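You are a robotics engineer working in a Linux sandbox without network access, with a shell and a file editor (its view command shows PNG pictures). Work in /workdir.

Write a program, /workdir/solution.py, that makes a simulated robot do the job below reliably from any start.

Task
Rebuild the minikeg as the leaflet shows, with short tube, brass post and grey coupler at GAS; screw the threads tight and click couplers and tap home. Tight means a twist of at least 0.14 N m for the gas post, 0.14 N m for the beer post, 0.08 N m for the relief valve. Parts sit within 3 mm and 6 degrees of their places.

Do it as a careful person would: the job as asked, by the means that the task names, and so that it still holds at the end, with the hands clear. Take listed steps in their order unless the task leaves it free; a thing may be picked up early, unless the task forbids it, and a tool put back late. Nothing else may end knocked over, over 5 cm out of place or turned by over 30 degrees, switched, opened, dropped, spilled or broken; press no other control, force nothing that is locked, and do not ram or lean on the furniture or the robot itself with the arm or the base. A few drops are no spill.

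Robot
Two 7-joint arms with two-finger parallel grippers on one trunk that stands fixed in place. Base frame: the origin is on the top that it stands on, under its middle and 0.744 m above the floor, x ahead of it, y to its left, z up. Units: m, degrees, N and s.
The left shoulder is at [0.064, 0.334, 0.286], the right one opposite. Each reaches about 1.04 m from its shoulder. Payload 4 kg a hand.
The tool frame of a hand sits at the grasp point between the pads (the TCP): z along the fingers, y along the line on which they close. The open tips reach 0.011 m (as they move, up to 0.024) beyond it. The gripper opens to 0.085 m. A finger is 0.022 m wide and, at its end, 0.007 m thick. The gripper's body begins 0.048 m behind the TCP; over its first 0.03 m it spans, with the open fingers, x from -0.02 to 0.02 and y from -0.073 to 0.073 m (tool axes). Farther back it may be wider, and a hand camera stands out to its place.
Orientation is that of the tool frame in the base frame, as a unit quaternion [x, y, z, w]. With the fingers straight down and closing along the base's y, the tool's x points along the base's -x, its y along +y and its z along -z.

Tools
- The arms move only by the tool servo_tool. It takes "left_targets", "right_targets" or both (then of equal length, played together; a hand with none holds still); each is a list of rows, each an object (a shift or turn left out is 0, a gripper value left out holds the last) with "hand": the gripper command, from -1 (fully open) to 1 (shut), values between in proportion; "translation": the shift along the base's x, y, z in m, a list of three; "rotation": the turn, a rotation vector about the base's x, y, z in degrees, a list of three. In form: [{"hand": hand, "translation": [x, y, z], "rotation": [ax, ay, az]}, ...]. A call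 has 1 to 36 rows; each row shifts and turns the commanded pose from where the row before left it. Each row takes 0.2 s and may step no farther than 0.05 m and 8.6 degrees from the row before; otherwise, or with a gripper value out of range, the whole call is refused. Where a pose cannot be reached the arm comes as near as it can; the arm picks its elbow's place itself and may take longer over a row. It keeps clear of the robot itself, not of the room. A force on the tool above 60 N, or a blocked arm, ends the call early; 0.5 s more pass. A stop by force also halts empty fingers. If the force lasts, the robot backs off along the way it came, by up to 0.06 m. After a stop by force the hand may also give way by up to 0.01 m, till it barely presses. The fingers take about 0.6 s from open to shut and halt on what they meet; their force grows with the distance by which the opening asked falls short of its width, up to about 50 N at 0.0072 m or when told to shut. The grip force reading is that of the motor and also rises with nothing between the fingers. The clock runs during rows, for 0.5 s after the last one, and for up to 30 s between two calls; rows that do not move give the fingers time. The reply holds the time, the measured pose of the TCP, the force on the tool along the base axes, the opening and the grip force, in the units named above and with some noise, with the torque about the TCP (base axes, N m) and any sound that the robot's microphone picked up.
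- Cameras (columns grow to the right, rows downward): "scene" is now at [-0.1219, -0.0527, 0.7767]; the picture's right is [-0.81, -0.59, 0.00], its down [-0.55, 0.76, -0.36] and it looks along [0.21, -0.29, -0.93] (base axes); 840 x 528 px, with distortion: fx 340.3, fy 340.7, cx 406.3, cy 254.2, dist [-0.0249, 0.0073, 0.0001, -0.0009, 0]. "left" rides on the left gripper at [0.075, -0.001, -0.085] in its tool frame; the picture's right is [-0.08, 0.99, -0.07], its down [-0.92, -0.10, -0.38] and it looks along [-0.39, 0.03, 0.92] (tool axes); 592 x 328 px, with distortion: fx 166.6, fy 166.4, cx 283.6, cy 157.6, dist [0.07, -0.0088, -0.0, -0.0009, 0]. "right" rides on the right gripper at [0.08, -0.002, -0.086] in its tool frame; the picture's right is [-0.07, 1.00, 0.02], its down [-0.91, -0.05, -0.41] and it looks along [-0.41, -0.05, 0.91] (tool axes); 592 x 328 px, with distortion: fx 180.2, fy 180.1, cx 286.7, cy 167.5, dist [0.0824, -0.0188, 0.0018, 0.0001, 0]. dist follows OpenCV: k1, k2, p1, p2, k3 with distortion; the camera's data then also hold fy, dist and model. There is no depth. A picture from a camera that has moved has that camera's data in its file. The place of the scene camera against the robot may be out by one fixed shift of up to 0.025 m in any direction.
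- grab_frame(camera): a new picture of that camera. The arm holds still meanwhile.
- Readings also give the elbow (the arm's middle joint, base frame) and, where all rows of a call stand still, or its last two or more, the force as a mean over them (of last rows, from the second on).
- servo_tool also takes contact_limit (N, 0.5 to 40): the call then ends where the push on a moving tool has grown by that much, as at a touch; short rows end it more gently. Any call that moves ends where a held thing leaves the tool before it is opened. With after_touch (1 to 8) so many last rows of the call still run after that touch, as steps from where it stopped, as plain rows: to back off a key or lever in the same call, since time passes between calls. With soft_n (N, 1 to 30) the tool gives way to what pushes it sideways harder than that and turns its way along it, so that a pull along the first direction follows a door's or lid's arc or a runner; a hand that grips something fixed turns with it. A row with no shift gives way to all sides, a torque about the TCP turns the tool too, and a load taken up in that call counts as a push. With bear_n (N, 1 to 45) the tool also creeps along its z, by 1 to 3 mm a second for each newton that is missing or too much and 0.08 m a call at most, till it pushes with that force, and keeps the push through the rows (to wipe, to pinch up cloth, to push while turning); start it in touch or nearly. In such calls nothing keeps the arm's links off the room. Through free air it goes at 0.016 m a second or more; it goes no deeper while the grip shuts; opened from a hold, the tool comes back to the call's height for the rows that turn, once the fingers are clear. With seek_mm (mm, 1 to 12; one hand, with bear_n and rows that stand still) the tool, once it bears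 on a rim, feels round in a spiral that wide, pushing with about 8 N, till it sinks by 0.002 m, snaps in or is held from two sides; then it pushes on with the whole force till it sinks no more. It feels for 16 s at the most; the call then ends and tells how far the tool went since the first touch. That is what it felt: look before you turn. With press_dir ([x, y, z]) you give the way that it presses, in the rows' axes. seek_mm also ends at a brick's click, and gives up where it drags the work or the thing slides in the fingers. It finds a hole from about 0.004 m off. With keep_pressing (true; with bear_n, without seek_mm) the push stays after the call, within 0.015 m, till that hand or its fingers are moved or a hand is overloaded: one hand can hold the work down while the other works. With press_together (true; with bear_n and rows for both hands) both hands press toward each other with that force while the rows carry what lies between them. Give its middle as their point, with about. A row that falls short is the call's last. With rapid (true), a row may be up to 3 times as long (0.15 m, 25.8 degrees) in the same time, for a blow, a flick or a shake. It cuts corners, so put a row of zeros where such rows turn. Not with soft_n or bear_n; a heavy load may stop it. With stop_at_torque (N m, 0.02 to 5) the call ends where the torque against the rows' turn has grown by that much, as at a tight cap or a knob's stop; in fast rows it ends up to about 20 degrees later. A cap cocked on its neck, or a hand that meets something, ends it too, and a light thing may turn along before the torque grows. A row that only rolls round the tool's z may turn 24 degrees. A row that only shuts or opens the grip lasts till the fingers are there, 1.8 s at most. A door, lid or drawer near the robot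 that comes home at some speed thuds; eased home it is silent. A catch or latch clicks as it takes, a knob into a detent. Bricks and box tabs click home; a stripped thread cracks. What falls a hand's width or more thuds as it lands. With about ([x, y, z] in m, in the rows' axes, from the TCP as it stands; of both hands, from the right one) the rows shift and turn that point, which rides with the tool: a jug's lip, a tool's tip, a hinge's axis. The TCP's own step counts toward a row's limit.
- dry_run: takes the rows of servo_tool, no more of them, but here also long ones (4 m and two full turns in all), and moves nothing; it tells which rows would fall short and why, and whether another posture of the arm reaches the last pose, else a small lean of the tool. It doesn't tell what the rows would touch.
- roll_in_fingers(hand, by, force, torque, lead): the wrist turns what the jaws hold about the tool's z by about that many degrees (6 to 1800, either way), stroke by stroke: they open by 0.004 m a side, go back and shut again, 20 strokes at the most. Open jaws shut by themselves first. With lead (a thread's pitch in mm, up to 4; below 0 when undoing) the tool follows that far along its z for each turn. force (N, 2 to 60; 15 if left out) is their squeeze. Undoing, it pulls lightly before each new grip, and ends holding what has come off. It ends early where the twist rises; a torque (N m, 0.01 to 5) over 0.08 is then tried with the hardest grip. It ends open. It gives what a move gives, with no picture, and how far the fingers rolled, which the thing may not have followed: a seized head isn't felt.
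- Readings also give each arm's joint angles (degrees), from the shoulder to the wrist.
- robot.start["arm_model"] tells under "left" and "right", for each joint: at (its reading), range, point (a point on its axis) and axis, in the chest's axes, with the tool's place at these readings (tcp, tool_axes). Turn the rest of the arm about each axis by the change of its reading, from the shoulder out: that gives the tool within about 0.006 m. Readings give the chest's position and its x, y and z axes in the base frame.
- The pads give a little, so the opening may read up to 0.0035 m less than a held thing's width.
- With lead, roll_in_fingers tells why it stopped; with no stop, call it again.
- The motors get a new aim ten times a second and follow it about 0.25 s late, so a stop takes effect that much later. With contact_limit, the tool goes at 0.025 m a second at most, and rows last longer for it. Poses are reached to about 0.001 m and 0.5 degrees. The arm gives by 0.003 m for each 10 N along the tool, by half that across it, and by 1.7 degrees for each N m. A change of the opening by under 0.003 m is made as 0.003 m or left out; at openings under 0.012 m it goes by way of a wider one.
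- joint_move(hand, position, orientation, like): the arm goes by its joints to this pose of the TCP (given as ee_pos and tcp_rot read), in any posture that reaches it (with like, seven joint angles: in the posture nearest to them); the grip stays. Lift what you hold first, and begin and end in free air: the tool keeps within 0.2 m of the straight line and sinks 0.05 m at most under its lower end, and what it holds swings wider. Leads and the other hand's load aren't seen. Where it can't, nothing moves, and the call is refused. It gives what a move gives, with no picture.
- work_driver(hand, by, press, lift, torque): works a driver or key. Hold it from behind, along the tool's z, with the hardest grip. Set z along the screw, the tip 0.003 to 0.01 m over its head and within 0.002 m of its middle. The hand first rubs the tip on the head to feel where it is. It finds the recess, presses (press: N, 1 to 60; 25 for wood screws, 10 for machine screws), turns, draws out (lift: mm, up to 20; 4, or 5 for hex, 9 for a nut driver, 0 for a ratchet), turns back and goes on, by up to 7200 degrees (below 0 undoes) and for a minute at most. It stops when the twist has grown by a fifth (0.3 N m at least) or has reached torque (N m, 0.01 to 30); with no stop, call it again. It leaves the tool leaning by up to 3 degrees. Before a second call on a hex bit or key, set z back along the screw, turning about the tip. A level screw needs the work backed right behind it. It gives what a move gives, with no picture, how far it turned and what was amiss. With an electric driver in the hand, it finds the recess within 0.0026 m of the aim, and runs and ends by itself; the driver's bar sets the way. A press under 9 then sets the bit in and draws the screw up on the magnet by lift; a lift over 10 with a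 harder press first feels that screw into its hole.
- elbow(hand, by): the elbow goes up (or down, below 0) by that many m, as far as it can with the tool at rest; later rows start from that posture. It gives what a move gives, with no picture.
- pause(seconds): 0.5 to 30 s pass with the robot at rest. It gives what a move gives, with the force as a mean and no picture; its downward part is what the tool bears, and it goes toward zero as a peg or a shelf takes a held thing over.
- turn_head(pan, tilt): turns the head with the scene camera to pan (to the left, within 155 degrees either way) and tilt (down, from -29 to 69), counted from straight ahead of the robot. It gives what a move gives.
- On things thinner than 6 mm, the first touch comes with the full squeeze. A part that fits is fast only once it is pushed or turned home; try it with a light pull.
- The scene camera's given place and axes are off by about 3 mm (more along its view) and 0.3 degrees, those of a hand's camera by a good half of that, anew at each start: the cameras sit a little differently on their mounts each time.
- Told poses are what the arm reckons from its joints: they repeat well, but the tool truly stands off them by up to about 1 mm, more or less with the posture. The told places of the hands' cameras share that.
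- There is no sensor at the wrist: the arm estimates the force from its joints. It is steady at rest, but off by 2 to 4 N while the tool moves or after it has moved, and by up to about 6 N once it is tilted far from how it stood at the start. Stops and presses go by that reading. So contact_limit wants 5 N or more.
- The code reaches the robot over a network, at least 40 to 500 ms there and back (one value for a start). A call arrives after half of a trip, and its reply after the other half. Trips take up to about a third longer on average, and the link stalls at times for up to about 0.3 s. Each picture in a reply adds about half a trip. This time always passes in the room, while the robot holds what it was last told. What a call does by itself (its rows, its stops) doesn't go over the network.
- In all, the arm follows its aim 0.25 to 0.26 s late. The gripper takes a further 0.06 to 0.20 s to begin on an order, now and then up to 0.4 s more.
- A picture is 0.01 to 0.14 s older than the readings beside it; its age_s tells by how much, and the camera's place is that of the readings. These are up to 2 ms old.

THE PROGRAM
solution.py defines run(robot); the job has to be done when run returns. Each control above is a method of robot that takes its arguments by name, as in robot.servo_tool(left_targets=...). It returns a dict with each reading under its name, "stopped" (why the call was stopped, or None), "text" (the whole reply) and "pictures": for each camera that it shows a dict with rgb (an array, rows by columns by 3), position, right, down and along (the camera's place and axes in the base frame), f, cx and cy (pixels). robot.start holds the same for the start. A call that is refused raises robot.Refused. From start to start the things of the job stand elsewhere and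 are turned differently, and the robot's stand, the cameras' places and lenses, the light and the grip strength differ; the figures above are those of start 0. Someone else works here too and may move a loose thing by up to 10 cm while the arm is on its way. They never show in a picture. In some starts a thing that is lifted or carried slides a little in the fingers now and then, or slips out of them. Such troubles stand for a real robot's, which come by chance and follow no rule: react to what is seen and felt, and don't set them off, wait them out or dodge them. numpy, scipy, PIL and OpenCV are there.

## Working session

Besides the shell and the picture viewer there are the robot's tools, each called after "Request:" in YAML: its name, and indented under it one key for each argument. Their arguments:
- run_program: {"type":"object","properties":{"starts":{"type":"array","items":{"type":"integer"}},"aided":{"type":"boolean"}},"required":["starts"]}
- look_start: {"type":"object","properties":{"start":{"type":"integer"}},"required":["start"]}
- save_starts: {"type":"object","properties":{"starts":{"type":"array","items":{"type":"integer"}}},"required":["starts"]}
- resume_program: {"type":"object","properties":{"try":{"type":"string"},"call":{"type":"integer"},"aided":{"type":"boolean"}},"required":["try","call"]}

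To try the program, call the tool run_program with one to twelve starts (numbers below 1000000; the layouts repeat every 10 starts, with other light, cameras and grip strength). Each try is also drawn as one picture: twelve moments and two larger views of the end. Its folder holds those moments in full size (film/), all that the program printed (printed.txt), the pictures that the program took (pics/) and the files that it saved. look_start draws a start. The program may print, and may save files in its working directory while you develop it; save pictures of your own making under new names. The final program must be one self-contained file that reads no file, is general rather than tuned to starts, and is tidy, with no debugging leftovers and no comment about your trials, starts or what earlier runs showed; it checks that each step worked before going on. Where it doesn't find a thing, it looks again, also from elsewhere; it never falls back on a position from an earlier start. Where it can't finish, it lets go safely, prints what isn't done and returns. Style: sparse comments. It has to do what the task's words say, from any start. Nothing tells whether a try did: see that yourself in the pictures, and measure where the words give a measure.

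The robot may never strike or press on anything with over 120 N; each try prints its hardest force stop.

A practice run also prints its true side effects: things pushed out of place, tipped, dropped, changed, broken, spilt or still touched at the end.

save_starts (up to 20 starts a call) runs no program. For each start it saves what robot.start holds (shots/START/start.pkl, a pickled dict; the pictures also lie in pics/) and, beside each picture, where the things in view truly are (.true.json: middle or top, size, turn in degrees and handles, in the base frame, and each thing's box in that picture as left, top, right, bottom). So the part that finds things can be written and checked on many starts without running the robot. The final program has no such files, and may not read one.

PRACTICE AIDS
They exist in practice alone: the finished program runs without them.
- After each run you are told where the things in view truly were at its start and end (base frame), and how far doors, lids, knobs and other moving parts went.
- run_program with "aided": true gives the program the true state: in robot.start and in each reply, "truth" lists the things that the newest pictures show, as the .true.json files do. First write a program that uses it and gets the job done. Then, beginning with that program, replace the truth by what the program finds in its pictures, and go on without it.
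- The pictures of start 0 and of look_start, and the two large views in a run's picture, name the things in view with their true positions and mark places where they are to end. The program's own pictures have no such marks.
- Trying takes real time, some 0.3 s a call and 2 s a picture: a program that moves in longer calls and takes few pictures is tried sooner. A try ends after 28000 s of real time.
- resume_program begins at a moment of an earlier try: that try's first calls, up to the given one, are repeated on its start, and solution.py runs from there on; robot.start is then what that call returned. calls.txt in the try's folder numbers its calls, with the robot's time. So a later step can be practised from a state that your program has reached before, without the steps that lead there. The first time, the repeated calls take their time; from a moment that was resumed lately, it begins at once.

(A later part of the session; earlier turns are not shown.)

```bash
cd /workdir && cat src/40_*.py
```

```text
# ---------------------------------------------------------------- the robot

def tip_reach(opening):
    """How far the fingertips stand beyond the TCP."""
    return -0.0327 + np.sqrt(0.05715 ** 2 - (opening / 2 - 0.0057) ** 2)


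def hand_balls(opening):
    """Balls (x, y, z, radius) that cover the hand; the first PAD_BALLS of them are the pads."""
    half, tip = opening / 2, tip_reach(opening)
    pads = [(x, s * (half + 0.0035), tip - z, 0.0045) for s in (-1, 1) for x in (-0.007, 0.007) for z in (0.005, 0.017, 0.029)]
    near, far = np.array([half + 0.012, tip - 0.05]), np.array([0.046 + 0.13 * opening, -0.062 - 0.17 * opening])
    links = [(0, s * y, z, 0.021) for s in (-1, 1) for y, z in np.linspace(near, far, 3)]
    body = [(0, -0.02, -0.07, 0.026), (0, 0.02, -0.07, 0.026), (-0.044, 0, -0.094, 0.021), (0.08, 0, -0.095, 0.031)]
    body += [(0.062, y, -0.152, 0.027) for y in (-0.03, 0, 0.03)] + [(0, 0, -z, 0.045) for z in (0.122, 0.16, 0.2, 0.24)]
    return np.array(pads + links + body)


PAD_BALLS = 12


def part_balls(kind):
    """Balls that cover a part, in its own frame."""
    balls = []
    for solid in SHAPES[kind]:
        if solid.paint != 'hole':
            axis = solid.normals[-1]
            along = (solid.corners - solid.middle) @ axis
            radius = np.linalg.norm(solid.corners - solid.middle - along[:, None] * axis, axis=1).max()
            inset = min(radius, np.ptp(along) / 2)
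            for s in np.linspace(along.min() + inset, along.max() - inset, int(np.ptp(along) / 0.015) + 1):
                balls.append([*(solid.middle + s * axis), radius])
    return np.array(balls)


@dataclass
class Obstacle:
    """A box, or a cylinder round its z, with its middle at T."""
    T: np.ndarray
    half: np.ndarray
    round: bool = False

    def distance(self, points):
        local = np.abs((points - self.T[:3, 3]) @ self.T[:3, :3])
        x, y, z = np.moveaxis(local, -1, 0)
        over = [np.hypot(x, y) - self.half[0]] if self.round else [x - self.half[0], y - self.half[1]]
        over = np.array(over + [z - self.half[2]])
        return np.sqrt((np.maximum(over, 0) ** 2).sum(0)) + np.minimum(over.max(0), 0)

    def hides(self, eye, points):
        """Whether the obstacle stands between the eye and each point."""
        start, ends = apply(inverse(self.T), eye), apply(inverse(self.T), points)
        rate = ends - start + 1e-12
        a, b = (-self.half - start) / rate, (self.half - start) / rate
        enter, leave = np.minimum(a, b), np.maximum(a, b)
        if self.round:
            square = (rate[..., :2] ** 2).sum(-1)
            middle = -(rate[..., :2] @ start[:2]) / square
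            chord = middle ** 2 - (start[:2] @ start[:2] - self.half[0] ** 2) / square
            chord = np.where(chord > 0, np.sqrt(np.abs(chord)), -9)
            enter[..., :2], leave[..., :2] = (middle - chord)[..., None], (middle + chord)[..., None]
        return np.maximum(enter.max(-1), 0) < np.minimum(leave.min(-1), 1)


def column(foot, radius, height):
    return Obstacle(pose(np.add(foot, height / 2 * UP)), np.array([radius, radius, height / 2]), True)


def rod(a, b, radius):
    axis = unit(b - a)
    across = np.cross(UP, axis)
    T = pose((a + b) / 2, unit(across + 1e-9) * np.arccos(np.clip(axis[2], -1, 1)))
    return Obstacle(T, np.array([radius, radius, np.linalg.norm(b - a) / 2]), True)


def finger_boxes(tool, opening):
    """Boxes round what a hand's camera sees of its own gripper."""
    half, tip = opening / 2, tip_reach(opening)
    boxes = [Obstacle(pose([0, 0, -0.078]), np.array([0.022, 0.05, 0.033]))]
    for s in (-1, 1):
        near, far = np.array([0, s * (half + 0.012), tip - 0.04]), np.array([0, s * (0.032 + 0.13 * opening), -0.075])
        link = pose((near + far) / 2) @ spin('x', -np.degrees(np.arctan2(*(near - far)[1:])))
        boxes += [Obstacle(pose([0, s * (half + 0.0035), tip - 0.025]), np.array([0.012, 0.0047, 0.025])),
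                  Obstacle(pose([0, s * (half + 0.011), tip - 0.03]), np.array([0.009, 0.007, 0.026])),
                  Obstacle(link, np.array([0.021, 0.017, np.linalg.norm(near - far) / 2 + 0.008]))]
    return [Obstacle(tool @ b.T, b.half) for b in boxes]


MAST = [column([0, 0, 0], 0.055, 0.12), Obstacle(pose([-0.005, 0, 0.14]), np.array([0.075, 0.04, 0.08])),
        rod(np.array([0, 0, 0.15]), np.array([-0.15, 0, 0.72]), 0.028), column([-0.14, 0, 0.68], 0.13, 0.25)]


class Link:
    """The robot's controls, and the newest readings that they gave."""

    def __init__(self, robot):
        self.robot = robot
        self.readings = dict(robot.start)

    def call(self, control, **arguments):
        try:
            reply = getattr(self.robot, control)(**arguments)
        except self.robot.Refused as refusal:
            raise Trouble(f'{control} was refused: {refusal}')
        self.readings.update(reply)
        return reply


class Arm:
    """One arm: its readings, its kinematics and its plain moves."""

    def __init__(self, link, name):
        self.link, self.name = link, name
        start = link.robot.start
        model = start['arm_model'][name]
        origin, axes = np.array(start['chest position']), np.array(start['chest axes']).T
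        self.zero = np.radians(model['at'])
        self.low, self.high = np.radians(model['range']).T
        self.pivots = origin + np.array(model['point']) @ axes.T
        self.axes = unit(np.array(model['axis']) @ axes.T)
        self.tcp, self.tool_axes = origin + axes @ model['tcp'], axes @ np.array(model['tool_axes']).T
        self.base = self.pivots[0] * [1, 1, 0]
        self.rest = self.base + [0.17, 0.29 * np.sign(self.base[1]), 0.36]
        self.plate = Obstacle(pose(self.base), np.array([0.054, 0.054, 0.02]))
        self.camera_fix = np.eye(4)
        self.load = None

    def reading(self, what):
        return np.array(self.link.readings[f'{self.name}_{what}'], float)

    @property
    def tool(self):
        T = pose(self.reading('ee_pos'))
        T[:3, :3] = Rotation.from_quat(self.reading('tcp_rot')).as_matrix()
        return T

    @property
    def joints(self):
        return np.radians(self.reading('joint angles'))

    @property
    def opening(self):
        return float(self.reading('gripper_width'))

    def forward(self, q):
        """For each posture: the tool's pose, and a point on and the direction of each joint's axis."""
        change = np.atleast_2d(q) - self.zero
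        R, t = np.tile(np.eye(3), (len(change), 1, 1)), np.zeros((len(change), 3))
        pivots, axes = [], []
        for pivot, axis, angle in zip(self.pivots, self.axes, change.T[:, :, None, None]):
            pivots.append(R @ pivot + t)
            axes.append(R @ axis)
            K = np.cross(np.eye(3), axis)
            R = R @ (np.eye(3) + np.sin(angle) * K + (1 - np.cos(angle)) * (K @ K))
            t = pivots[-1] - R @ pivot
        T = np.tile(np.eye(4), (len(change), 1, 1))
        T[:, :3, :3], T[:, :3, 3] = R @ self.tool_axes, R @ self.tcp + t
        return T, np.stack(pivots, 1), np.stack(axes, 1)

    def solve(self, goals, q, rounds=14):
        """Postures for tool poses, from the seeds q whose third joint is kept; also whether each is valid."""
        q = np.array(q, float)
        for _ in range(rounds):
            T, pivots, axes = self.forward(q)
            turn = Rotation.from_matrix(goals[:, :3, :3] @ T[:, :3, :3].transpose(0, 2, 1)).as_rotvec()
            error = np.hstack([goals[:, :3, 3] - T[:, :3, 3], 0.3 * turn])
            J = np.concatenate([np.cross(axes, T[:, None, :3, 3] - pivots), 0.3 * axes], 2)
            J[:, 2] = 0
            step = (J @ np.linalg.solve(J.transpose(0, 2, 1) @ J + 5e-5 * np.eye(6), error[..., None]))[..., 0]
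            q += step / np.maximum(1, np.abs(step).max(1, keepdims=True) / 0.7)
        q = (q + np.pi) % (2 * np.pi) - np.pi
        margin = np.radians([8, 5, 8, 4, 8, 4, 7])
        within = ((q > self.low + margin) & (q < self.high - margin)).all(1) & (q[:, 3] > np.radians(16))
        return q, within & (np.linalg.norm(error, axis=1) < 0.001)

    def seeds(self, goals, swivel):
        """Elbow-up postures close to those for the tool poses."""
        wrist = goals[:, :3, 3] - 0.31 * goals[:, :3, 2] - self.pivots[1]
        ahead = np.cross(self.axes[1], UP)
        out = np.hypot(wrist[:, 0], wrist[:, 1])
        span = np.clip(np.hypot(out, wrist[:, 2]), 0.2, 0.73)
        q = np.zeros((len(goals), 7))
        q[:, 0] = self.zero[0] + self.axes[0, 2] * (np.arctan2(wrist[:, 1], wrist[:, 0]) - np.arctan2(ahead[1], ahead[0]))
        q[:, 1] = np.arctan2(out, wrist[:, 2]) - np.arccos((0.421 ** 2 + span ** 2 - 0.314 ** 2) / (2 * 0.421 * span))
        q[:, 3] = np.pi - np.arccos((0.421 ** 2 + 0.314 ** 2 - span ** 2) / (2 * 0.421 * 0.314))
        q[:, 2] = swivel
        T, _, axes = self.forward(q)
        bend = np.cross(T[:, :3, 2], goals[:, :3, 2])
        q[:, 4] = angle_about(axes[:, 4], axes[:, 5], bend)
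        q[:, 5] = np.clip(np.arctan2(np.linalg.norm(bend, axis=1), (T[:, :3, 2] * goals[:, :3, 2]).sum(1)), 0.3, 2.2)
        T, _, axes = self.forward(q)
        q[:, 6] = angle_about(axes[:, 6], T[:, :3, 1], goals[:, :3, 1])
        return q

    def balls(self, q, opening, load=None):
        """Centres and radii of balls that cover pads, hand, load, forearm and upper arm, in this order."""
        T, pivots, _ = self.forward(q)
        hand = hand_balls(opening)
        if load is not None:
            carried = part_balls(load.kind)
            hand = np.vstack([hand, np.column_stack([apply(load.T, carried[:, :3]), carried[:, 3]])])
        centres = [hand[:, :3] @ T[:, :3, :3].transpose(0, 2, 1) + T[:, None, :3, 3]]
        for a, b, count in ((5, 3, 6), (3, 1, 7)):
            share = np.arange(count)[:, None] / count
            centres.append(pivots[:, None, a] * (1 - share) + pivots[:, None, b] * share)
        return np.concatenate(centres, 1), np.concatenate([hand[:, 3], np.full(6, 0.055), np.full(7, 0.062)])

    def limbs(self):
        """The arm as it stands now, as obstacles."""
        T, pivots, _ = self.forward(self.joints)
        T, pivots = T[0], pivots[0]
        beyond = [(a - 0.05 * unit(b - a), b + 0.05 * unit(b - a)) for a, b in (pivots[[1, 3]], pivots[[3, 5]])]
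        return [column(self.base, 0.05, 0.33), rod(*beyond[0], 0.06), rod(*beyond[1], 0.055),
                rod(apply(T, [0, 0, -0.35]), apply(T, [0, 0, -0.1]), 0.05),
                Obstacle(T @ pose([0.02, 0, -0.07]), np.array([0.08, 0.075, 0.1]))]

    def rows(self, rows, **options):
        return self.link.call('servo_tool', **{f'{self.name}_targets': rows}, **options)

    def slide(self, goal, step=0.04, **options):
        """Straight move of the tool."""
        shift, turn = goal[:3, 3] - self.tool[:3, 3], np.degrees(turn_between(self.tool, goal))
        count = int(np.clip(np.ceil(max(np.linalg.norm(shift) / step, np.linalg.norm(turn) / 8)), 1, 36))
        return self.rows([{'translation': (shift / count).tolist(), 'rotation': (turn / count).tolist()}] * count, **options)

    def miss(self, goal):
        """Distance from a pose, with a turn counted at a lever of 0.1 m."""
        return np.linalg.norm(goal[:3, 3] - self.tool[:3, 3]) + 0.1 * np.linalg.norm(turn_between(self.tool, goal))

    def settle(self, goal, within=0.6 * MM):
        for _ in range(4):
            if self.miss(goal) < within:
                break
            if self.slide(goal)['stopped']:
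                raise Trouble('the hand was stopped on its way')
        if self.miss(goal) > 4 * MM:
            raise Trouble('the hand does not get to its place')

    def shift(self, by, **options):
        return self.rows([{'translation': np.asarray(by, float).tolist()}], **options)

    def lower(self, depth, step=2 * MM):
        """Lowers the tool, by that depth at most, till it rests lightly on something; tells whether it does."""
        start, count = self.tool[2, 3], int(np.ceil(depth / step))
        for asked in np.arange(1, count + 1) * depth / max(count, 1):
            self.shift(-depth / count * UP)
            short = asked - (start - self.tool[2, 3])
            if short > MM:
                self.shift((short - 0.3 * MM) * UP)
                return True
        return False

    def set_opening(self, opening):
        return self.rows([{'hand': float(np.clip(1 - opening / 0.0425, -1, 1))}])

    def swing(self, q):
        """Move by the joints to a posture."""
        goal = self.forward(q)[0][0]
        reply = self.link.call('joint_move', hand=self.name, position=goal[:3, 3].tolist(), like=np.degrees(q).tolist(),
                               orientation=Rotation.from_matrix(goal[:3, :3]).as_quat().tolist())
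        if reply['stopped']:
            raise Trouble(f"the {self.name} arm was stopped: {reply['stopped']}")


@dataclass
class Approach:
    """A way to a tool pose: the posture at a hover above it, and the posture at the pose."""
    arm: Arm
    index: int
    goal: np.ndarray
    hover: np.ndarray
    posture: np.ndarray
    cost: float


class Planner:
    """Finds postures and paths that keep an arm clear of what is known to be in the room."""

    def __init__(self, arms, scene):
        self.arms, self.scene = arms, scene
        self.random = np.random.default_rng(0)

    def other(self, arm):
        return self.arms[1 - self.arms.index(arm)]

    def clearance(self, arm, q, opening, load=None, skip=(), moving=False):
        """For each posture, the smallest gap at the pads and load, and the smallest gap elsewhere."""
        centres, radii = arm.balls(q, opening, load)
        hand = len(radii) - 13
        gaps = centres[..., 2] - self.scene.table_z
        low, high = centres.min((0, 1)), centres.max((0, 1))
        neighbour = self.other(arm).limbs()[:None if moving else 1]
        for obstacle in self.scene.obstacles(skip) + MAST + neighbour:
            if obstacle.distance((low + high) / 2) < np.linalg.norm(high - low) / 2 + 0.1:
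                gaps = np.minimum(gaps, obstacle.distance(centres))
        gaps[:, :hand + 1] = np.minimum(gaps[:, :hand + 1], column(arm.base, 0.06, 0.34).distance(centres[:, :hand + 1]))
        upper = np.linalg.norm(centres[:, :hand, None] - centres[:, None, -7:], axis=-1).min(2) - 0.062
        gaps[:, :hand] = np.minimum(gaps[:, :hand], upper)
        gaps -= radii
        fine = np.r_[:PAD_BALLS, len(hand_balls(opening)):hand]
        return gaps[:, fine].min(1), np.delete(gaps[:, :-2], fine, 1).min(1)

    def approaches(self, arm, goals, opening, lift, load=None, skip=()):
        """Ways to those of the tool poses that the arm can reach straight down from a hover, best first."""
        goals = np.reshape(goals, (-1, 4, 4))
        swivels = np.radians([0, 30, -30, 65, -65])
        index = np.tile(np.arange(len(goals)), len(swivels))
        swivel = np.repeat(swivels, len(goals))
        near = np.linalg.norm(goals[index, :3, 3] - 0.31 * goals[index, :3, 2] - arm.pivots[1], axis=1) < 0.75
        index, swivel = index[near], swivel[near]
        if not len(index):
            return []
        q, ok = arm.solve(goals[index], arm.seeds(goals[index], swivel))
        index, q = index[ok], q[ok]
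        if not len(index):
            return []
        hover, ok = arm.solve(pose(lift * UP) @ goals[index], q, 7)
        ok &= (np.abs(hover - q).max(1) < 1.0) & (np.minimum(q[:, 5], hover[:, 5]) > np.radians(10))
        index, q, hover = index[ok], q[ok], hover[ok]
        if not len(index):
            return []
        steps = np.linspace(0, 1, 2 + int(lift / 0.03))[:, None, None] if lift else np.zeros((1, 1, 1))
        fine, wide = self.clearance(arm, (q + steps * (hover - q)).reshape(-1, 7), opening, None, skip)
        fine, wide = fine.reshape(len(steps), -1).min(0), wide.reshape(len(steps), -1).min(0)
        ok = (fine > 0) & (wide > 0.002) if lift else (fine > 0.018) & (wide > 0.008)
        if load is not None:
            ok &= self.clearance(arm, hover, opening, load, skip)[0] > 0.003
        to_limit = np.degrees(np.minimum(np.minimum(q, hover) - arm.low, arm.high - np.maximum(q, hover)))
        cost = (0.25 * np.abs(hover - arm.joints).max(1) + 0.5 * np.abs(q[:, 2]) + (np.clip(1 - to_limit / 25, 0, 1) ** 2).sum(1)
                + 3 * np.clip(1 - wide / 0.03, 0, 1) ** 2 + np.clip(1 - q[:, 5] / 0.5, 0, 1))
        order = [i for i in np.argsort(cost) if ok[i]]
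        best = {index[i]: i for i in reversed(order)}
        return [Approach(arm, index[i], goals[index[i]], hover[i], q[i], cost[i]) for i in order if best[index[i]] == i]

    def detours(self, arm, q):
        """A posture, and others near it with the hand higher."""
        T = arm.forward(q)[0][0]
        inward = unit((arm.base - T[:3, 3]) * [1, 1, 0])
        shifts = [h * UP + d * inward for h in (0.04, 0.08, 0.13, 0.19, 0.26, 0.33) for d in (0, 0.6 * h, -0.6 * h)]
        shifts += list(self.random.uniform([-0.2, -0.2, 0.05], [0.2, 0.2, 0.3], (14, 3)))
        found, ok = arm.solve(np.array([pose(s) @ T for s in shifts]), np.tile(q, (len(shifts), 1)))
        return [q] + list(found[ok & (np.abs(found - q).max(1) < 2)])

    def route(self, arm, goal):
        """Postures to pass on the way to a posture."""
        start, opening = arm.joints, arm.opening
        reach = np.array([0.6, 0.6, 0.3, 0.55, 0.25, 0.33, 0.1])

        def gaps(q):
            return np.minimum(*self.clearance(arm, q, opening, arm.load, moving=True))

        def length(a, b):
            return np.linalg.norm((a - b) * reach) + 0.08 * (a is not b)

        ends = np.array([start, goal])
        end_gaps = gaps(ends)
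        end_places = arm.forward(ends)[0][:, :3, 3]
        known = {}

        def free(a, b):
            if a is not b and (id(a), id(b)) not in known:
                q = np.linspace(a, b, 3 + int(length(a, b) / 0.015))
                places = arm.forward(q)[0][:, :3, 3]
                apart = np.linalg.norm(places[:, None] - end_places, axis=2)
                wanted = np.minimum(0.025, (np.minimum(end_gaps, 0.02) - 0.003 + 0.2 * apart).min(1))
                inside = arm.load is None or (self.scene.inside_table(places) > min(0.03, self.scene.inside_table(end_places).min() - 0.01)).all()
                known[id(a), id(b)] = inside and (gaps(q) > wanted).all()
            return a is b or known[id(a), id(b)]

        for _ in range(3):
            known.clear()
            firsts, lasts = self.detours(arm, start), self.detours(arm, goal)
            pairs = sorted(((a, b) for a in firsts for b in lasts), key=lambda p: length(start, p[0]) + length(*p) + length(p[1], goal))
            for a, b in pairs:
                if len(known) < 200 and free(start, a) and free(b, goal) and free(a, b):
                    return [start] + [a] * (a is not start) + [b] * (b is not goal) + [goal]
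        raise Trouble(f'no clear path for the {arm.name} arm')

    def travel(self, arm, goal):
        path = self.route(arm, goal)
        for a, b in zip(path, path[1:]):
            hops = int(np.ceil(np.abs(b - a)[:6].max() / 0.8 + 1e-6))
            for q in np.linspace(a, b, hops + 1)[1:]:
                if np.abs(q - arm.joints).max() > 0.005:
                    arm.swing(q)


def from_above(at, direction):
    """Tool pose with the fingers down and the camera's side toward a direction in degrees."""
    return pose(at) @ spin('z', direction) @ spin('x', 180)
```

```bash
cd /workdir && cat src/50_*.py src/55_*.py src/56_*.py src/60_*.py
```

```text
# ---------------------------------------------------------------- what is known of the room

@dataclass(eq=False)
class Part:
    """A part of the kit: its pose, how deep it stands in a hole, and how well the pictures bear it out."""
    kind: str
    T: np.ndarray
    buried: float = 0.0
    share: float = 0.0
    evidence: float = 0.0

    @cached_property
    def solids(self):
        return SHAPES[self.kind] + [Solid([(-1, 17), (self.buried / MM, 17)], 'hole', weight=0)] * bool(self.buried)

    @property
    def middle(self):
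        return apply(self.T, [0, 0, LENGTH[self.kind] / 2])

    @property
    def foot(self):
        """Height of the lowest point."""
        return min(apply(self.T, s.corners)[:, 2].min() for s in SHAPES[self.kind] if s.paint != 'hole')

    def obstacles(self, margin=0.0):
        found = []
        for solid in SHAPES[self.kind]:
            if solid.paint != 'hole':
                axis = solid.normals[-1]
                along = (solid.corners - solid.middle) @ axis
                radius = np.linalg.norm(solid.corners - solid.middle - along[:, None] * axis, axis=1).max()
                ends = [solid.middle + s * axis for s in (along.min() - margin, along.max() + margin)]
                found.append(rod(*apply(self.T, ends), radius + margin))
        return found


@dataclass(frozen=True)
class Seat:
    """Where a part goes. The heights are those of its foot in the keg's frame (mm): clear of what it
    goes over, on the rim if it misses, resting loose in the seat, and home."""
    kind: str
    port: str
    clear: float
    rim: float
    rests: float
    home: float
    turn: float = 0.0

    def at(self, scene, height):
        return scene.keg @ pose(PORTS[self.port] + height * MM * UP) @ spin('z', self.turn)


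STEPS = [Seat('relief valve', 'lid', 153.4, 153.4, 150.4, 145.5),
         Seat('short tube', 'GAS', 153.4, 153.4, 112, 112), Seat('long tube', 'BEER', 153.4, 153.4, 29, 29),
         Seat('poppet', 'GAS', 156, 156, 148.7, 148.7), Seat('poppet', 'BEER', 156, 156, 148.7, 148.7),
         Seat('gas post', 'GAS', 190, 153.4, 149, 144), Seat('beer post', 'BEER', 190, 153.4, 149, 144),
         Seat('gas coupler', 'GAS', 192, 192, 178, 173.6, 90), Seat('beer coupler', 'BEER', 192, 192, 178, 173.6),
         Seat('tap', 'BEER', 215.6, 215.6, 205, 200.6, -90)]


class Scene:
    def __init__(self):
        self.table_z = 0.0
        self.table = self.leaflet = self.keg = None
        self.blocks, self.loose, self.fitted, self.unknown = [], [], [], []

    def inside_table(self, points):
        """How far the points lie inside the table's edges."""
        return (TABLE / 2 - np.abs(apply(inverse(self.table), points)[..., :2])).min(-1)

    def below(self, seat):
        """The parts already fitted at a seat's port."""
        return [part for part in self.fitted if flat_distance(part.middle, seat.at(self, 0)[:3, 3]) < 0.02]

    def keg_solids(self):
        return KEG + [solid.moved(inverse(self.keg) @ part.T) for part in self.fitted for solid in SHAPES[part.kind]]

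    def furniture(self):
        found = list(self.blocks)
        if self.leaflet is not None:
            found += [Obstacle(self.leaflet @ pose([-0.077, 0, 0.132]) @ spin('y', -30), np.array([0.01, 0.22, 0.162])),
                      Obstacle(self.leaflet @ pose([-0.15, 0, 0.1]), np.array([0.05, 0.222, 0.1]))]
        if self.keg is not None:
            found += [column(self.keg[:3, 3], KEG_RADIUS, 0.14), column(self.keg[:3, 3], 0.05, 0.15)]
        return found

    def obstacles(self, skip=()):
        found = self.furniture() + self.unknown
        if self.leaflet is not None:
            back = np.sign(self.table[:3, 0] @ -self.leaflet[:3, 0])
            found.append(Obstacle(self.table @ pose([back * (TABLE[0] / 2 + 0.48), 0, 0]), np.array([0.5, 2, 2])))
        for part in self.loose + self.fitted:
            if part not in skip:
                found += part.obstacles(1.5 * MM)
        return found


SWEEP_RANGE = 0.38


def sight_angle(picture, tool):
    """Degrees between the tool's z and the middle of the free part of a hand camera's picture."""
    along = tool[:3, :3].T @ picture['along']
    upper_edge = np.degrees(np.arctan2(-along[0], along[2]) - np.arctan(picture['cy'] / picture['f']))
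    return max((upper_edge + 33) / 2, 10)


class Eyes:
    """Takes pictures, and moves a hand to where its camera sees a point."""

    def __init__(self, link, arms, planner):
        self.link, self.arms, self.planner, self.scene = link, arms, planner, planner.scene
        start = link.robot.start['pictures']
        self.mount = {arm: apply(inverse(arm.tool), start[arm.name]['position']) for arm in arms}
        self.sight = {arm: sight_angle(start[arm.name], arm.tool) for arm in arms}
        self.frame = {arm: View(start[arm.name], arm.tool) for arm in arms}
        for arm in arms:
            self.frame[arm].mask(finger_boxes(arm.tool, arm.opening), 0)

    def picture(self, camera):
        return self.link.call('grab_frame', camera=camera)['pictures'][camera]

    def from_head(self, pan):
        self.link.call('turn_head', pan=pan, tilt=66)
        view = View(self.picture('scene'))
        view.mask(MAST[:3] + [o for arm in self.arms for o in arm.limbs()], 0)
        return view

    def from_hand(self, arm, level):
        """A picture of things at that height."""
        view = View(self.picture(arm.name), arm.tool)
        view.T = arm.tool @ arm.camera_fix @ inverse(arm.tool) @ view.T
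        robot = finger_boxes(arm.tool, arm.opening) + arm.limbs()[:2] + self.planner.other(arm).limbs() + MAST[:3]
        view.mask(robot + self.scene.furniture(), level)
        view.arm = arm
        return view

    def park(self, arm):
        if np.linalg.norm(arm.tool[:3, 3] - arm.rest) > 0.02:
            ways = self.planner.approaches(arm, [from_above(arm.rest, a) for a in range(0, 360, 30)], arm.opening, 0, arm.load)
            if not ways:
                raise Trouble(f'no place to rest the {arm.name} arm')
            self.planner.travel(arm, ways[0].hover)

    def go(self, way):
        self.park(self.planner.other(way.arm))
        self.planner.travel(way.arm, way.hover)

    def viewpoints(self, arm, point, distance, slant, unlike=()):
        """Ways to poses from which a hand camera sees a point, slant degrees off the vertical."""
        sight = spin('y', -self.sight[arm])[:3, 2]
        goals = []
        for direction in range(0, 360, 30):
            T = from_above([0, 0, 0], direction) @ spin('y', min(self.sight[arm] - slant, 0))
            eye = point - distance * T[:3, :3] @ sight
            blocked = any(o.hides(eye, point[None])[0] for o in self.scene.furniture() + MAST[:3] if o.distance(point) > 0.003)
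            if not blocked and all(degrees_between(eye - point, view.eye - point) > 22 for view in unlike):
                goals.append(pose(eye - T[:3, :3] @ self.mount[arm]) @ T)
        return self.planner.approaches(arm, goals, arm.opening, 0, arm.load)

    def look(self, point, distance, slant, arms=None, unlike=()):
        """A picture of a point from about that distance, unlike the views given."""
        point = np.asarray(point, float)
        for farther, angle in ((0, slant), (0.035, slant), (0.035, 15), (0.08, 25), (0.08, 40), (0.15, 25), (0.15, 45), (0.25, 45)):
            ways = [w for arm in arms or self.arms for w in self.viewpoints(arm, point, distance + farther, angle, unlike)]
            for way in sorted(ways, key=lambda w: w.cost + 0.7 * flat_distance(w.arm.tool[:3, 3], point))[:3]:
                try:
                    self.go(way)
                except Trouble:
                    continue
                return self.from_hand(way.arm, point[2])
        raise Trouble('no viewpoint in reach')

    def sweep(self, centre, radius, views=(), least=5):
        """Pictures that, with those given, show the table round a place twice over."""
        scene, views = self.scene, list(views)
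        fixtures = scene.furniture() + MAST[:3] + [column(arm.base, 0.05, 0.33) for arm in self.arms]
        points = disc(radius, 0.03) + [*centre[:2], scene.table_z + 0.01]
        points = points[(scene.inside_table(points) > 0.01) & np.all([o.distance(points) > 0.012 for o in fixtures], 0)]
        stations = [from_above(spot + [*centre[:2], scene.table_z + 0.19], a) for spot in disc(radius + 0.1, 0.1) for a in range(0, 360, 60)]
        options = []
        for arm in self.arms:
            for way in self.planner.approaches(arm, stations, arm.opening, 0, arm.load):
                seen = self.frame[arm].shows(apply(self.frame[arm].tool @ inverse(way.goal), points), SWEEP_RANGE)
                for fixture in fixtures:
                    seen[seen] = ~fixture.hides(apply(way.goal, self.mount[arm]), points[seen])
                options.append((way, seen))
        times = sum((view.shows(points, SWEEP_RANGE) for view in views), np.zeros(len(points)))
        while True:
            wanted = np.maximum(2 - times, 0) ** 2
            options = [(way, seen) for way, seen in options if wanted @ seen >= least]
            if not options:
                return views
            options.sort(key=lambda option: wanted @ option[1] / (1.5 + option[0].cost + self.effort(option[0])))
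            way, seen = options.pop()
            try:
                self.go(way)
                views.append(self.from_hand(way.arm, scene.table_z))
                times += np.maximum(views[-1].shows(points, SWEEP_RANGE), 0.5 * seen)
            except Trouble:
                options = [option for option in options if option[0].arm is not way.arm or np.abs(option[0].hover - way.hover)[:4].max() > 0.5]

    def effort(self, way):
        """Roughly, the radians that the arms have to turn for a way."""
        other = self.planner.other(way.arm)
        return np.abs(way.hover - way.arm.joints).max() + 3 * np.linalg.norm(other.tool[:3, 3] - other.rest)


# ---------------------------------------------------------------- telling parts from pictures

# For each paint, a mix of the logarithms of red, green and blue, and how much it at least exceeds that of the surroundings.
PAINTS = {'red': ([1, -1, 0], 0.4), 'blue': ([-1, 0, 1], 0.4), 'brass': ([0, 1, -1], 0.22), 'steel': ([0, -1, 1], -0.22),
          'black': ([-1 / 3] * 3, 0.3), 'grey': ([1 / 3] * 3, -0.3)}
FOUND, GONE = 0.34, 0.22


def paint_margin(views, part, paint):
    """By how much the part's solids of that paint look the part; below zero if they do not."""
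    points = part.middle + disc(0.06, 0.01)
    around = np.vstack([sample(view.rgb, view.project(points[view.shows(points)])) for view in views] + [[110, 110, 110]])
    mix, least = PAINTS[paint]
    return np.log((colour(views, part.solids, part.T, paint) + 5) / (np.median(around, axis=0) + 5)) @ mix - least


def polish(views, part, shift=2 * MM, rise=0.5 * MM):
    """The part with its pose fitted to the edges, and with the evidence for it."""
    about = pose(part.middle)
    start = inverse(about) @ part.T

    def place(x):
        return about @ pose(x[:3]) @ spin('z', x[3]) @ start
    T = place(refine([(view, part.solids, place) for view in views], [shift, shift, rise, 6], (3, 2, 1.5, 1.2)))
    share, length = support(views, part.solids, T)
    paints = {solid.paint for solid in part.solids} & set(PAINTS)
    off_colour = sum(np.clip(0.075 - paint_margin(views, replace(part, T=T), paint) / 2, 0, 0.15) for paint in paints)
    return replace(part, T=T, share=share, evidence=length * (share - off_colour - 0.25))


def stances(kinds, spot, depth=0.0):
    """The ways in which parts can rest on a spot, or stand in a hole that deep; each with the turn after which it looks the same."""
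    if depth:
        sinks = {kind: min(SINKS[kind], depth) for kind in kinds if kind in SINKS}
        return [(Part(kind, pose(spot - sink * UP), sink), 360 * (kind == 'tap')) for kind, sink in sinks.items()]
    return [(Part(kind, pose(spot) @ resting(kind, tilt, roll)), period) for kind in kinds for tilt, roll, period in RESTS[kind]]


def turned_tries(views, part, yaws, shifts):
    """The part at each of these turns with its best shift, the highest vote first."""
    about = pose(part.middle)
    tries = [best_shift(views, part.solids, about @ spin('z', yaw) @ inverse(about) @ part.T, shifts) for yaw in yaws]
    return [(vote, replace(part, T=T)) for vote, T in sorted(tries, key=lambda t: -t[0])]


def recognise(views, options, radius):
    """The likeliest poses, within a radius, of parts in the stances given."""
    pixel = 1 / max(view.scale(options[0][0].middle) for view in views)
    guesses = []
    for part, period in options:
        step = np.clip(np.degrees(8 * pixel / LENGTH[part.kind]), 4, 12)
        tries = turned_tries(views, part, np.arange(0, max(period, 1), step), disc(radius, 1.8 * pixel))
        unlike = [t for t in tries if np.linalg.norm(turn_between(t[1].T, tries[0][1].T)) > 0.6]
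        for _, rough in tries[:2] + unlike[:1]:
            guesses += turned_tries(views, rough, step * np.linspace(-0.5, 0.5, 5 if period else 1), disc(3 * pixel, 0.7 * pixel))[:1]
    guesses.sort(key=lambda guess: -guess[0])
    return sorted((polish(views, part) for _, part in guesses[:10]), key=lambda part: -part.evidence)


def in_doubt(guesses):
    """Whether another kind of part, or one that points another way, explains the pictures almost as well."""
    best = guesses[0]
    return any(other.evidence > 0.8 * best.evidence and (other.kind != best.kind or degrees_between(other.T[:3, 2], best.T[:3, 2]) > 30)
               for other in guesses)


# ---------------------------------------------------------------- finding the big things

def level_grid(centre, half, step):
    """Level grid of points round a centre; its first index runs along x."""
    xs, ys = (np.arange(-h, h, step) for h in half)
    return np.stack(np.meshgrid(xs, ys, [0.0], indexing='ij'), -1)[:, :, 0] + centre


def shifted(image, cells):
    """The image as it reads so many cells farther along both axes."""
    return cv2.warpAffine(image, np.float32([[1, 0, -cells[1]], [0, 1, -cells[0]]]), image.shape[::-1], flags=cv2.INTER_NEAREST)


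def peaks(score, apart, count):
    """Indices of the highest local maxima."""
    tops = np.argwhere((score == cv2.dilate(score, np.ones((2 * apart + 1,) * 2))) & (score > 0))
    return [tuple(top) for top in tops[np.argsort(-score[tuple(tops.T)])[:count]]]


def best_poses(grid, yaws, score_at, apart, count):
    """The poses on a grid with the highest scores, where score_at(yaw) scores the whole grid."""
    best, best_yaw = np.full(grid.shape[:2], -np.inf, np.float32), np.zeros(grid.shape[:2])
    for yaw in yaws:
        score = score_at(yaw)
        best_yaw[score > best] = yaw
        best = np.maximum(best, score)
    return [(best[i], pose(grid[i]) @ spin('z', best_yaw[i])) for i in peaks(best, apart, count)]


def line_maps(views, grid, within=np.inf):
    """For each of BINS directions, the evidence that a level edge runs that way through each point of the grid."""
    total, count = np.zeros((BINS,) + grid.shape[:2], np.float32), np.zeros(grid.shape[:2], np.float32)
    for view in views:
        seen = view.shows(grid, within)
        uv = view.project(grid[seen])
        along_x, along_y = (view.project(grid[seen] + 1e-4 * axis) - uv for axis in np.eye(3)[:2])
        for plane, angle in zip(total, np.arange(BINS) * np.pi / BINS):
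            plane[seen] += view.votes(uv, (np.cos(angle) * along_x + np.sin(angle) * along_y)[:, ::-1] * [1, -1])
        count += seen
    return total / (count + 0.5)


def line_score(maps, step, lines, yaw):
    """Evidence, in metres of edge, for level lines given by their ends, turned by yaw and put at each grid point."""
    total = np.zeros(maps.shape[1:], np.float32)
    for ends in lines:
        a, b = np.array(ends) @ spin('z', yaw)[:2, :2].T
        length = np.linalg.norm(b - a)
        shares = (np.arange(int(20 * np.sqrt(length))) + 0.5) / int(20 * np.sqrt(length))
        plane = maps[int(round(heading(b - a) * BINS / 180)) % BINS]
        for share in shares:
            total += shifted(plane, (a + share * (b - a)) / step) * np.float32(length / len(shares))
    return total


def rectangle(size):
    corners = np.array([[1, 1], [-1, 1], [-1, -1], [1, -1]]) * size[:2] / 2
    return list(zip(corners, np.roll(corners, 1, 0)))


def fit_level(views, solids, T, spread, reaches=(4, 3, 2, 1.5, 1.2)):
    """Pose of an upright body fitted to the edges; spread is that of its x, y, z and turn."""
    def place(x):
        return pose(x[:3]) @ T @ spin('z', x[3])
    return place(refine([(view, solids, place) for view in views], spread, reaches))


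def likeliest(views, options, *fitting):
    """Options (solids, pose), fitted and sorted by their evidence; each comes with its share of outline on edges."""
    rated = []
    for solids, T in options:
        T = fit_level(views, solids, T, *fitting)
        share, length = support(views, solids, T)
        rated.append((np.sqrt(length) * (share - 0.2), share, solids, T))
    return [option[1:] for option in sorted(rated, key=lambda option: -option[0])]


def find_keg(view, solids, near, half, height_spread):
    """The keg within half (x, y) of a place: the share of its outline that lies on edges, and its pose."""
    step = 0.003
    grid = level_grid(near + KEG_TOP * UP, half, step)
    maps = line_maps([view], grid)
    angles = np.arange(2 * BINS) * np.pi / BINS
    rims = [sum(shifted(maps[i % BINS], radius / step * np.array([np.sin(a), -np.cos(a)])) for i, a in enumerate(angles))
            for radius in np.arange(0.078, 0.0901, 0.002)]
    bodies = [(KEG_BODY, pose(grid[i] - KEG_TOP * UP)) for i in peaks(np.max(rims, axis=0), 2, 6)]
    options = []
    for _, _, T in likeliest([view], bodies, [0.01, 0.01, height_spread, 0.01], (6, 4, 3, 2, 1.5))[:3]:
        turned = [best_shift([view], solids[len(KEG_BODY):], T @ spin('z', yaw), disc(0.005, 0.0015)) for yaw in range(0, 360, 4)]
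        T = max(turned, key=lambda option: option[0])[1]
        options += [(solids, T), (solids, T @ spin('z', 180))]

    def gas_is_redder(T):
        red, blue = (np.log(colour([view], solids, T, paint) + 10) for paint in ('red', 'blue'))
        return np.tanh(10 * (red - blue) @ [1, 0, -1])
    found = [(share, T) for share, _, T in likeliest([view], options, [0.005, 0.005, height_spread, 2])]
    return max(found, key=lambda option: option[0] + 0.05 * gas_is_redder(option[1]), default=(0, None))


def find_table(views, scene, standing):
    """The table on which things stand at these spots."""
    step = 0.004
    grid = level_grid([0.2, 0, scene.table_z], (0.9, 1.2), step)
    maps = np.array([cv2.dilate(plane, np.ones((3, 3))) for plane in line_maps(views, grid)])

    def score_at(yaw):
        carried = [np.abs((spot - grid)[..., :2] @ spin('z', yaw)[:2, :2]) < TABLE / 2 + 0.02 for spot in standing]
        return line_score(maps, step, rectangle(TABLE), yaw) * np.all(carried, axis=(0, 3))
    solids = [box([*-TABLE * 500, -0.1], [*TABLE * 500, 0])]
    options = [(solids, T) for _, T in best_poses(grid, np.arange(-15, 15.1, 0.5), score_at, 4, 8)]
    return likeliest(views, options, [0.005, 0.005, 0.0001, 0.5])[0][::2]


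def find_leaflet(views, scene):
    step = 0.004
    grid = level_grid(scene.table[:3, 3], (0.5, 0.8), step)
    back, _, height = apply(spin('y', -30), [0, 0, 0.305])
    foot, top = line_maps(views, grid), line_maps(views, grid + height * UP)
    plate, on_table = np.array([0.193, 0.42]), scene.inside_table(grid) > 0.15

    def score_at(yaw):
        ridge = line_score(top, step, [[(back, -0.21), (back, 0.21)]], yaw)
        return (line_score(foot, step, np.array(rectangle(plate)) - [plate[0] / 2, 0], yaw) + cv2.dilate(ridge, np.ones((3, 3)))) * on_table
    yaws = [heading(scene.table[:3, 0]) + side + turn for side in (0, 180) for turn in np.arange(-10, 10.1, 1)]
    options = []
    for _, T in best_poses(grid, yaws, score_at, 2, 12):
        slid = [T @ pose([0, y, 0]) for y in np.arange(-0.06, 0.061, 0.004)]
        options.append((LEAFLET, max(slid, key=lambda T: best_shift(views, LEAFLET, T, disc(0.005, 0.004))[0])))
    return likeliest(views, options, [0.005, 0.005, 0.0001, 1])[0][::2]


def find_blocks(views, scene):
    """The blocks in which parts may stand."""
    step = 0.0025
    grid = level_grid(scene.table[:3, 3], (0.45, 0.75), step)
    on_table = scene.inside_table(grid) > 0.03
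    maps = {height: line_maps(views, grid + height * UP, 0.45) for height in set(BLOCKS[:, 2])}
    options = []
    for size in BLOCKS:
        solids = [box([*-size[:2] * 500, 0], [*size[:2] * 500, size[2] * 1000])]
        poses = best_poses(grid, range(0, 180, 2), lambda yaw: line_score(maps[size[2]], step, rectangle(size), yaw) * on_table, 4, 5)
        options += [(solids, T) for _, T in poses]
    blocks = []
    for share, solids, T in likeliest(views, options, [0.004, 0.004, 0.0005, 1.5]):
        half = np.ptp(solids[0].corners, axis=0) / 2
        spine = apply(T, np.linspace([-0.09, 0, 0.01], [0.09, 0, 0.01], 7))
        if share > 0.3 and all(block.distance(spine).min() > half[1] for block in blocks):
            blocks.append(Obstacle(raised(T, half[2]), half))
    return blocks[:2]


def busy_spots(views, scene, fixtures):
    """Places on the table, off the fixtures, where edges of all directions crowd in every view; the busiest first."""
    step = 0.003
    grid = level_grid([*scene.table[:2, 3], scene.table_z + 0.015], (0.8, 0.8), step)
    total, count = np.zeros((2,) + grid.shape[:2], np.float32)
    clear = (scene.inside_table(grid) > 0.008) & np.all([o.distance(grid) > 0.008 for o in fixtures], 0)
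    for view in views:
        seen = clear.copy()
        seen[clear] = view.shows(grid[clear], 0.42)
        if seen.any():
            strength = view.tensor[..., :1] + view.tensor[..., 2:]
            width = 0.008 * view.focal[0] / (view.eye[2] - scene.table_z)
            xx, xy, yy = sample(blur(view.tensor / (strength + 150), width), view.project(grid[seen])).T
            corners = (xx + yy) / 2 - 0.8 * np.hypot((xx - yy) / 2, xy) + 0.004
            total[seen] += np.log(np.maximum(corners / np.median(corners), 1))
            count += seen
    score = blur(total / (count + 1), 0.008 / step)
    return [(score[i], grid[i] - 0.015 * UP) for i in peaks(score, 5, 40) if score[i] > 0.3]


# ---------------------------------------------------------------- looking round

class Survey:
    """Finds the keg, the furniture and the parts, and finds them again when they have moved."""

    def __init__(self, eyes):
        self.eyes, self.arms, self.scene = eyes, eyes.arms, eyes.scene

    def room(self):
        eyes, scene = self.eyes, self.scene
        behind = Obstacle(pose([-0.7, 0, 0]), np.array([0.5, 2, 2]))
        scene.unknown = [behind, column([0, 0, 0], 2, 0.26)]
        for arm in self.arms:
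            eyes.park(arm)
        overviews = [eyes.from_head(pan) for pan in (-50, 50, 0)]
        sightings = [find_keg(view, KEG, np.array([0.3, 0, 0]), (0.5, 0.9), 0.015) for view in overviews]
        share, rough = max(sightings, key=lambda sighting: sighting[0])
        for spot in np.array([[0.3, -0.3, 0], [0.3, 0, 0], [0.3, 0.3, 0], [0.3, -0.6, 0], [0.3, 0.6, 0]]):
            if share < 0.42:
                share, rough = find_keg(eyes.look(spot + KEG_TOP * UP, 0.3, 15), KEG, spot, (0.35, 0.35), 0.01)
        if share < 0.42:
            raise Trouble('the keg is not in sight')
        scene.keg = raised(rough, -rough[2, 3])
        scene.unknown = [behind] + [Obstacle(pose(scene.keg[:3, 3]) @ spin('z', turn) @ pose([1.2, 0, 0]), np.array([1, 2, 0.28]))
                                    for turn in range(0, 360, 90)]
        views = self.calibrate()
        for view, (share, T) in zip(overviews, sightings):
            view.T = pose((scene.keg - (T if share > 0.42 else rough))[:3, 3]) @ view.T
        for view in views + overviews:
            view.mask(scene.furniture(), scene.table_z)
        share, scene.table = find_table(views + overviews, scene, [scene.keg[:3, 3]] + [arm.base for arm in self.arms])
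        print('table', share, scene.table[:3, 3], heading(scene.table[:3, 0]))
        share, scene.leaflet = find_leaflet(views + overviews, scene)
        print('leaflet', share, scene.leaflet[:3, 3], heading(scene.leaflet[:3, 0]))
        return views

    def calibrate(self):
        """Fits the keg's pose and the true places of the hands' cameras to views from all round."""
        scene, views, poses = self.scene, [], []
        for arm in self.arms:
            taken = []
            for slant in (15, 15, 35, 35):
                try:
                    taken.append(self.eyes.look(scene.keg[:3, 3] + 0.16 * UP, 0.18, slant, [arm], taken))
                except Trouble:
                    continue
                share, T = find_keg(taken[-1], KEG, scene.keg[:3, 3], (0.16, 0.16), 0.01)
                if share > 0.4:
                    views.append(taken[-1])
                    poses.append(T)
        if len(views) < 3:
            raise Trouble('the hands do not see the keg')
        start = min(poses, key=lambda T: sum(np.abs(T - other).sum() for other in poses)).copy()
        start[:3, 3] = np.median([T[:3, 3] for T in poses], axis=0)

        def keg(x):
            return pose(x[:3]) @ start @ spin('z', x[3])

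        def fix(x, arm):
            return pose(*x[4:].reshape(2, 2, 3)[self.arms.index(arm)])
        sights = [(v, KEG_PORTS, lambda x, v=v: v.tool @ inverse(v.tool @ fix(x, v.arm)) @ keg(x)) for v in views]
        x = refine(sights, [0.005, 0.005, 0.01, 1] + [0.003] * 12, (6, 5, 4, 3, 2, 1.5, 1.2, 1.2))
        scene.keg, scene.table_z = keg(x), keg(x)[2, 3]
        for view in views:
            view.arm.camera_fix = fix(x, view.arm)
            view.T = view.tool @ view.arm.camera_fix @ inverse(view.tool) @ view.T
        return views
```

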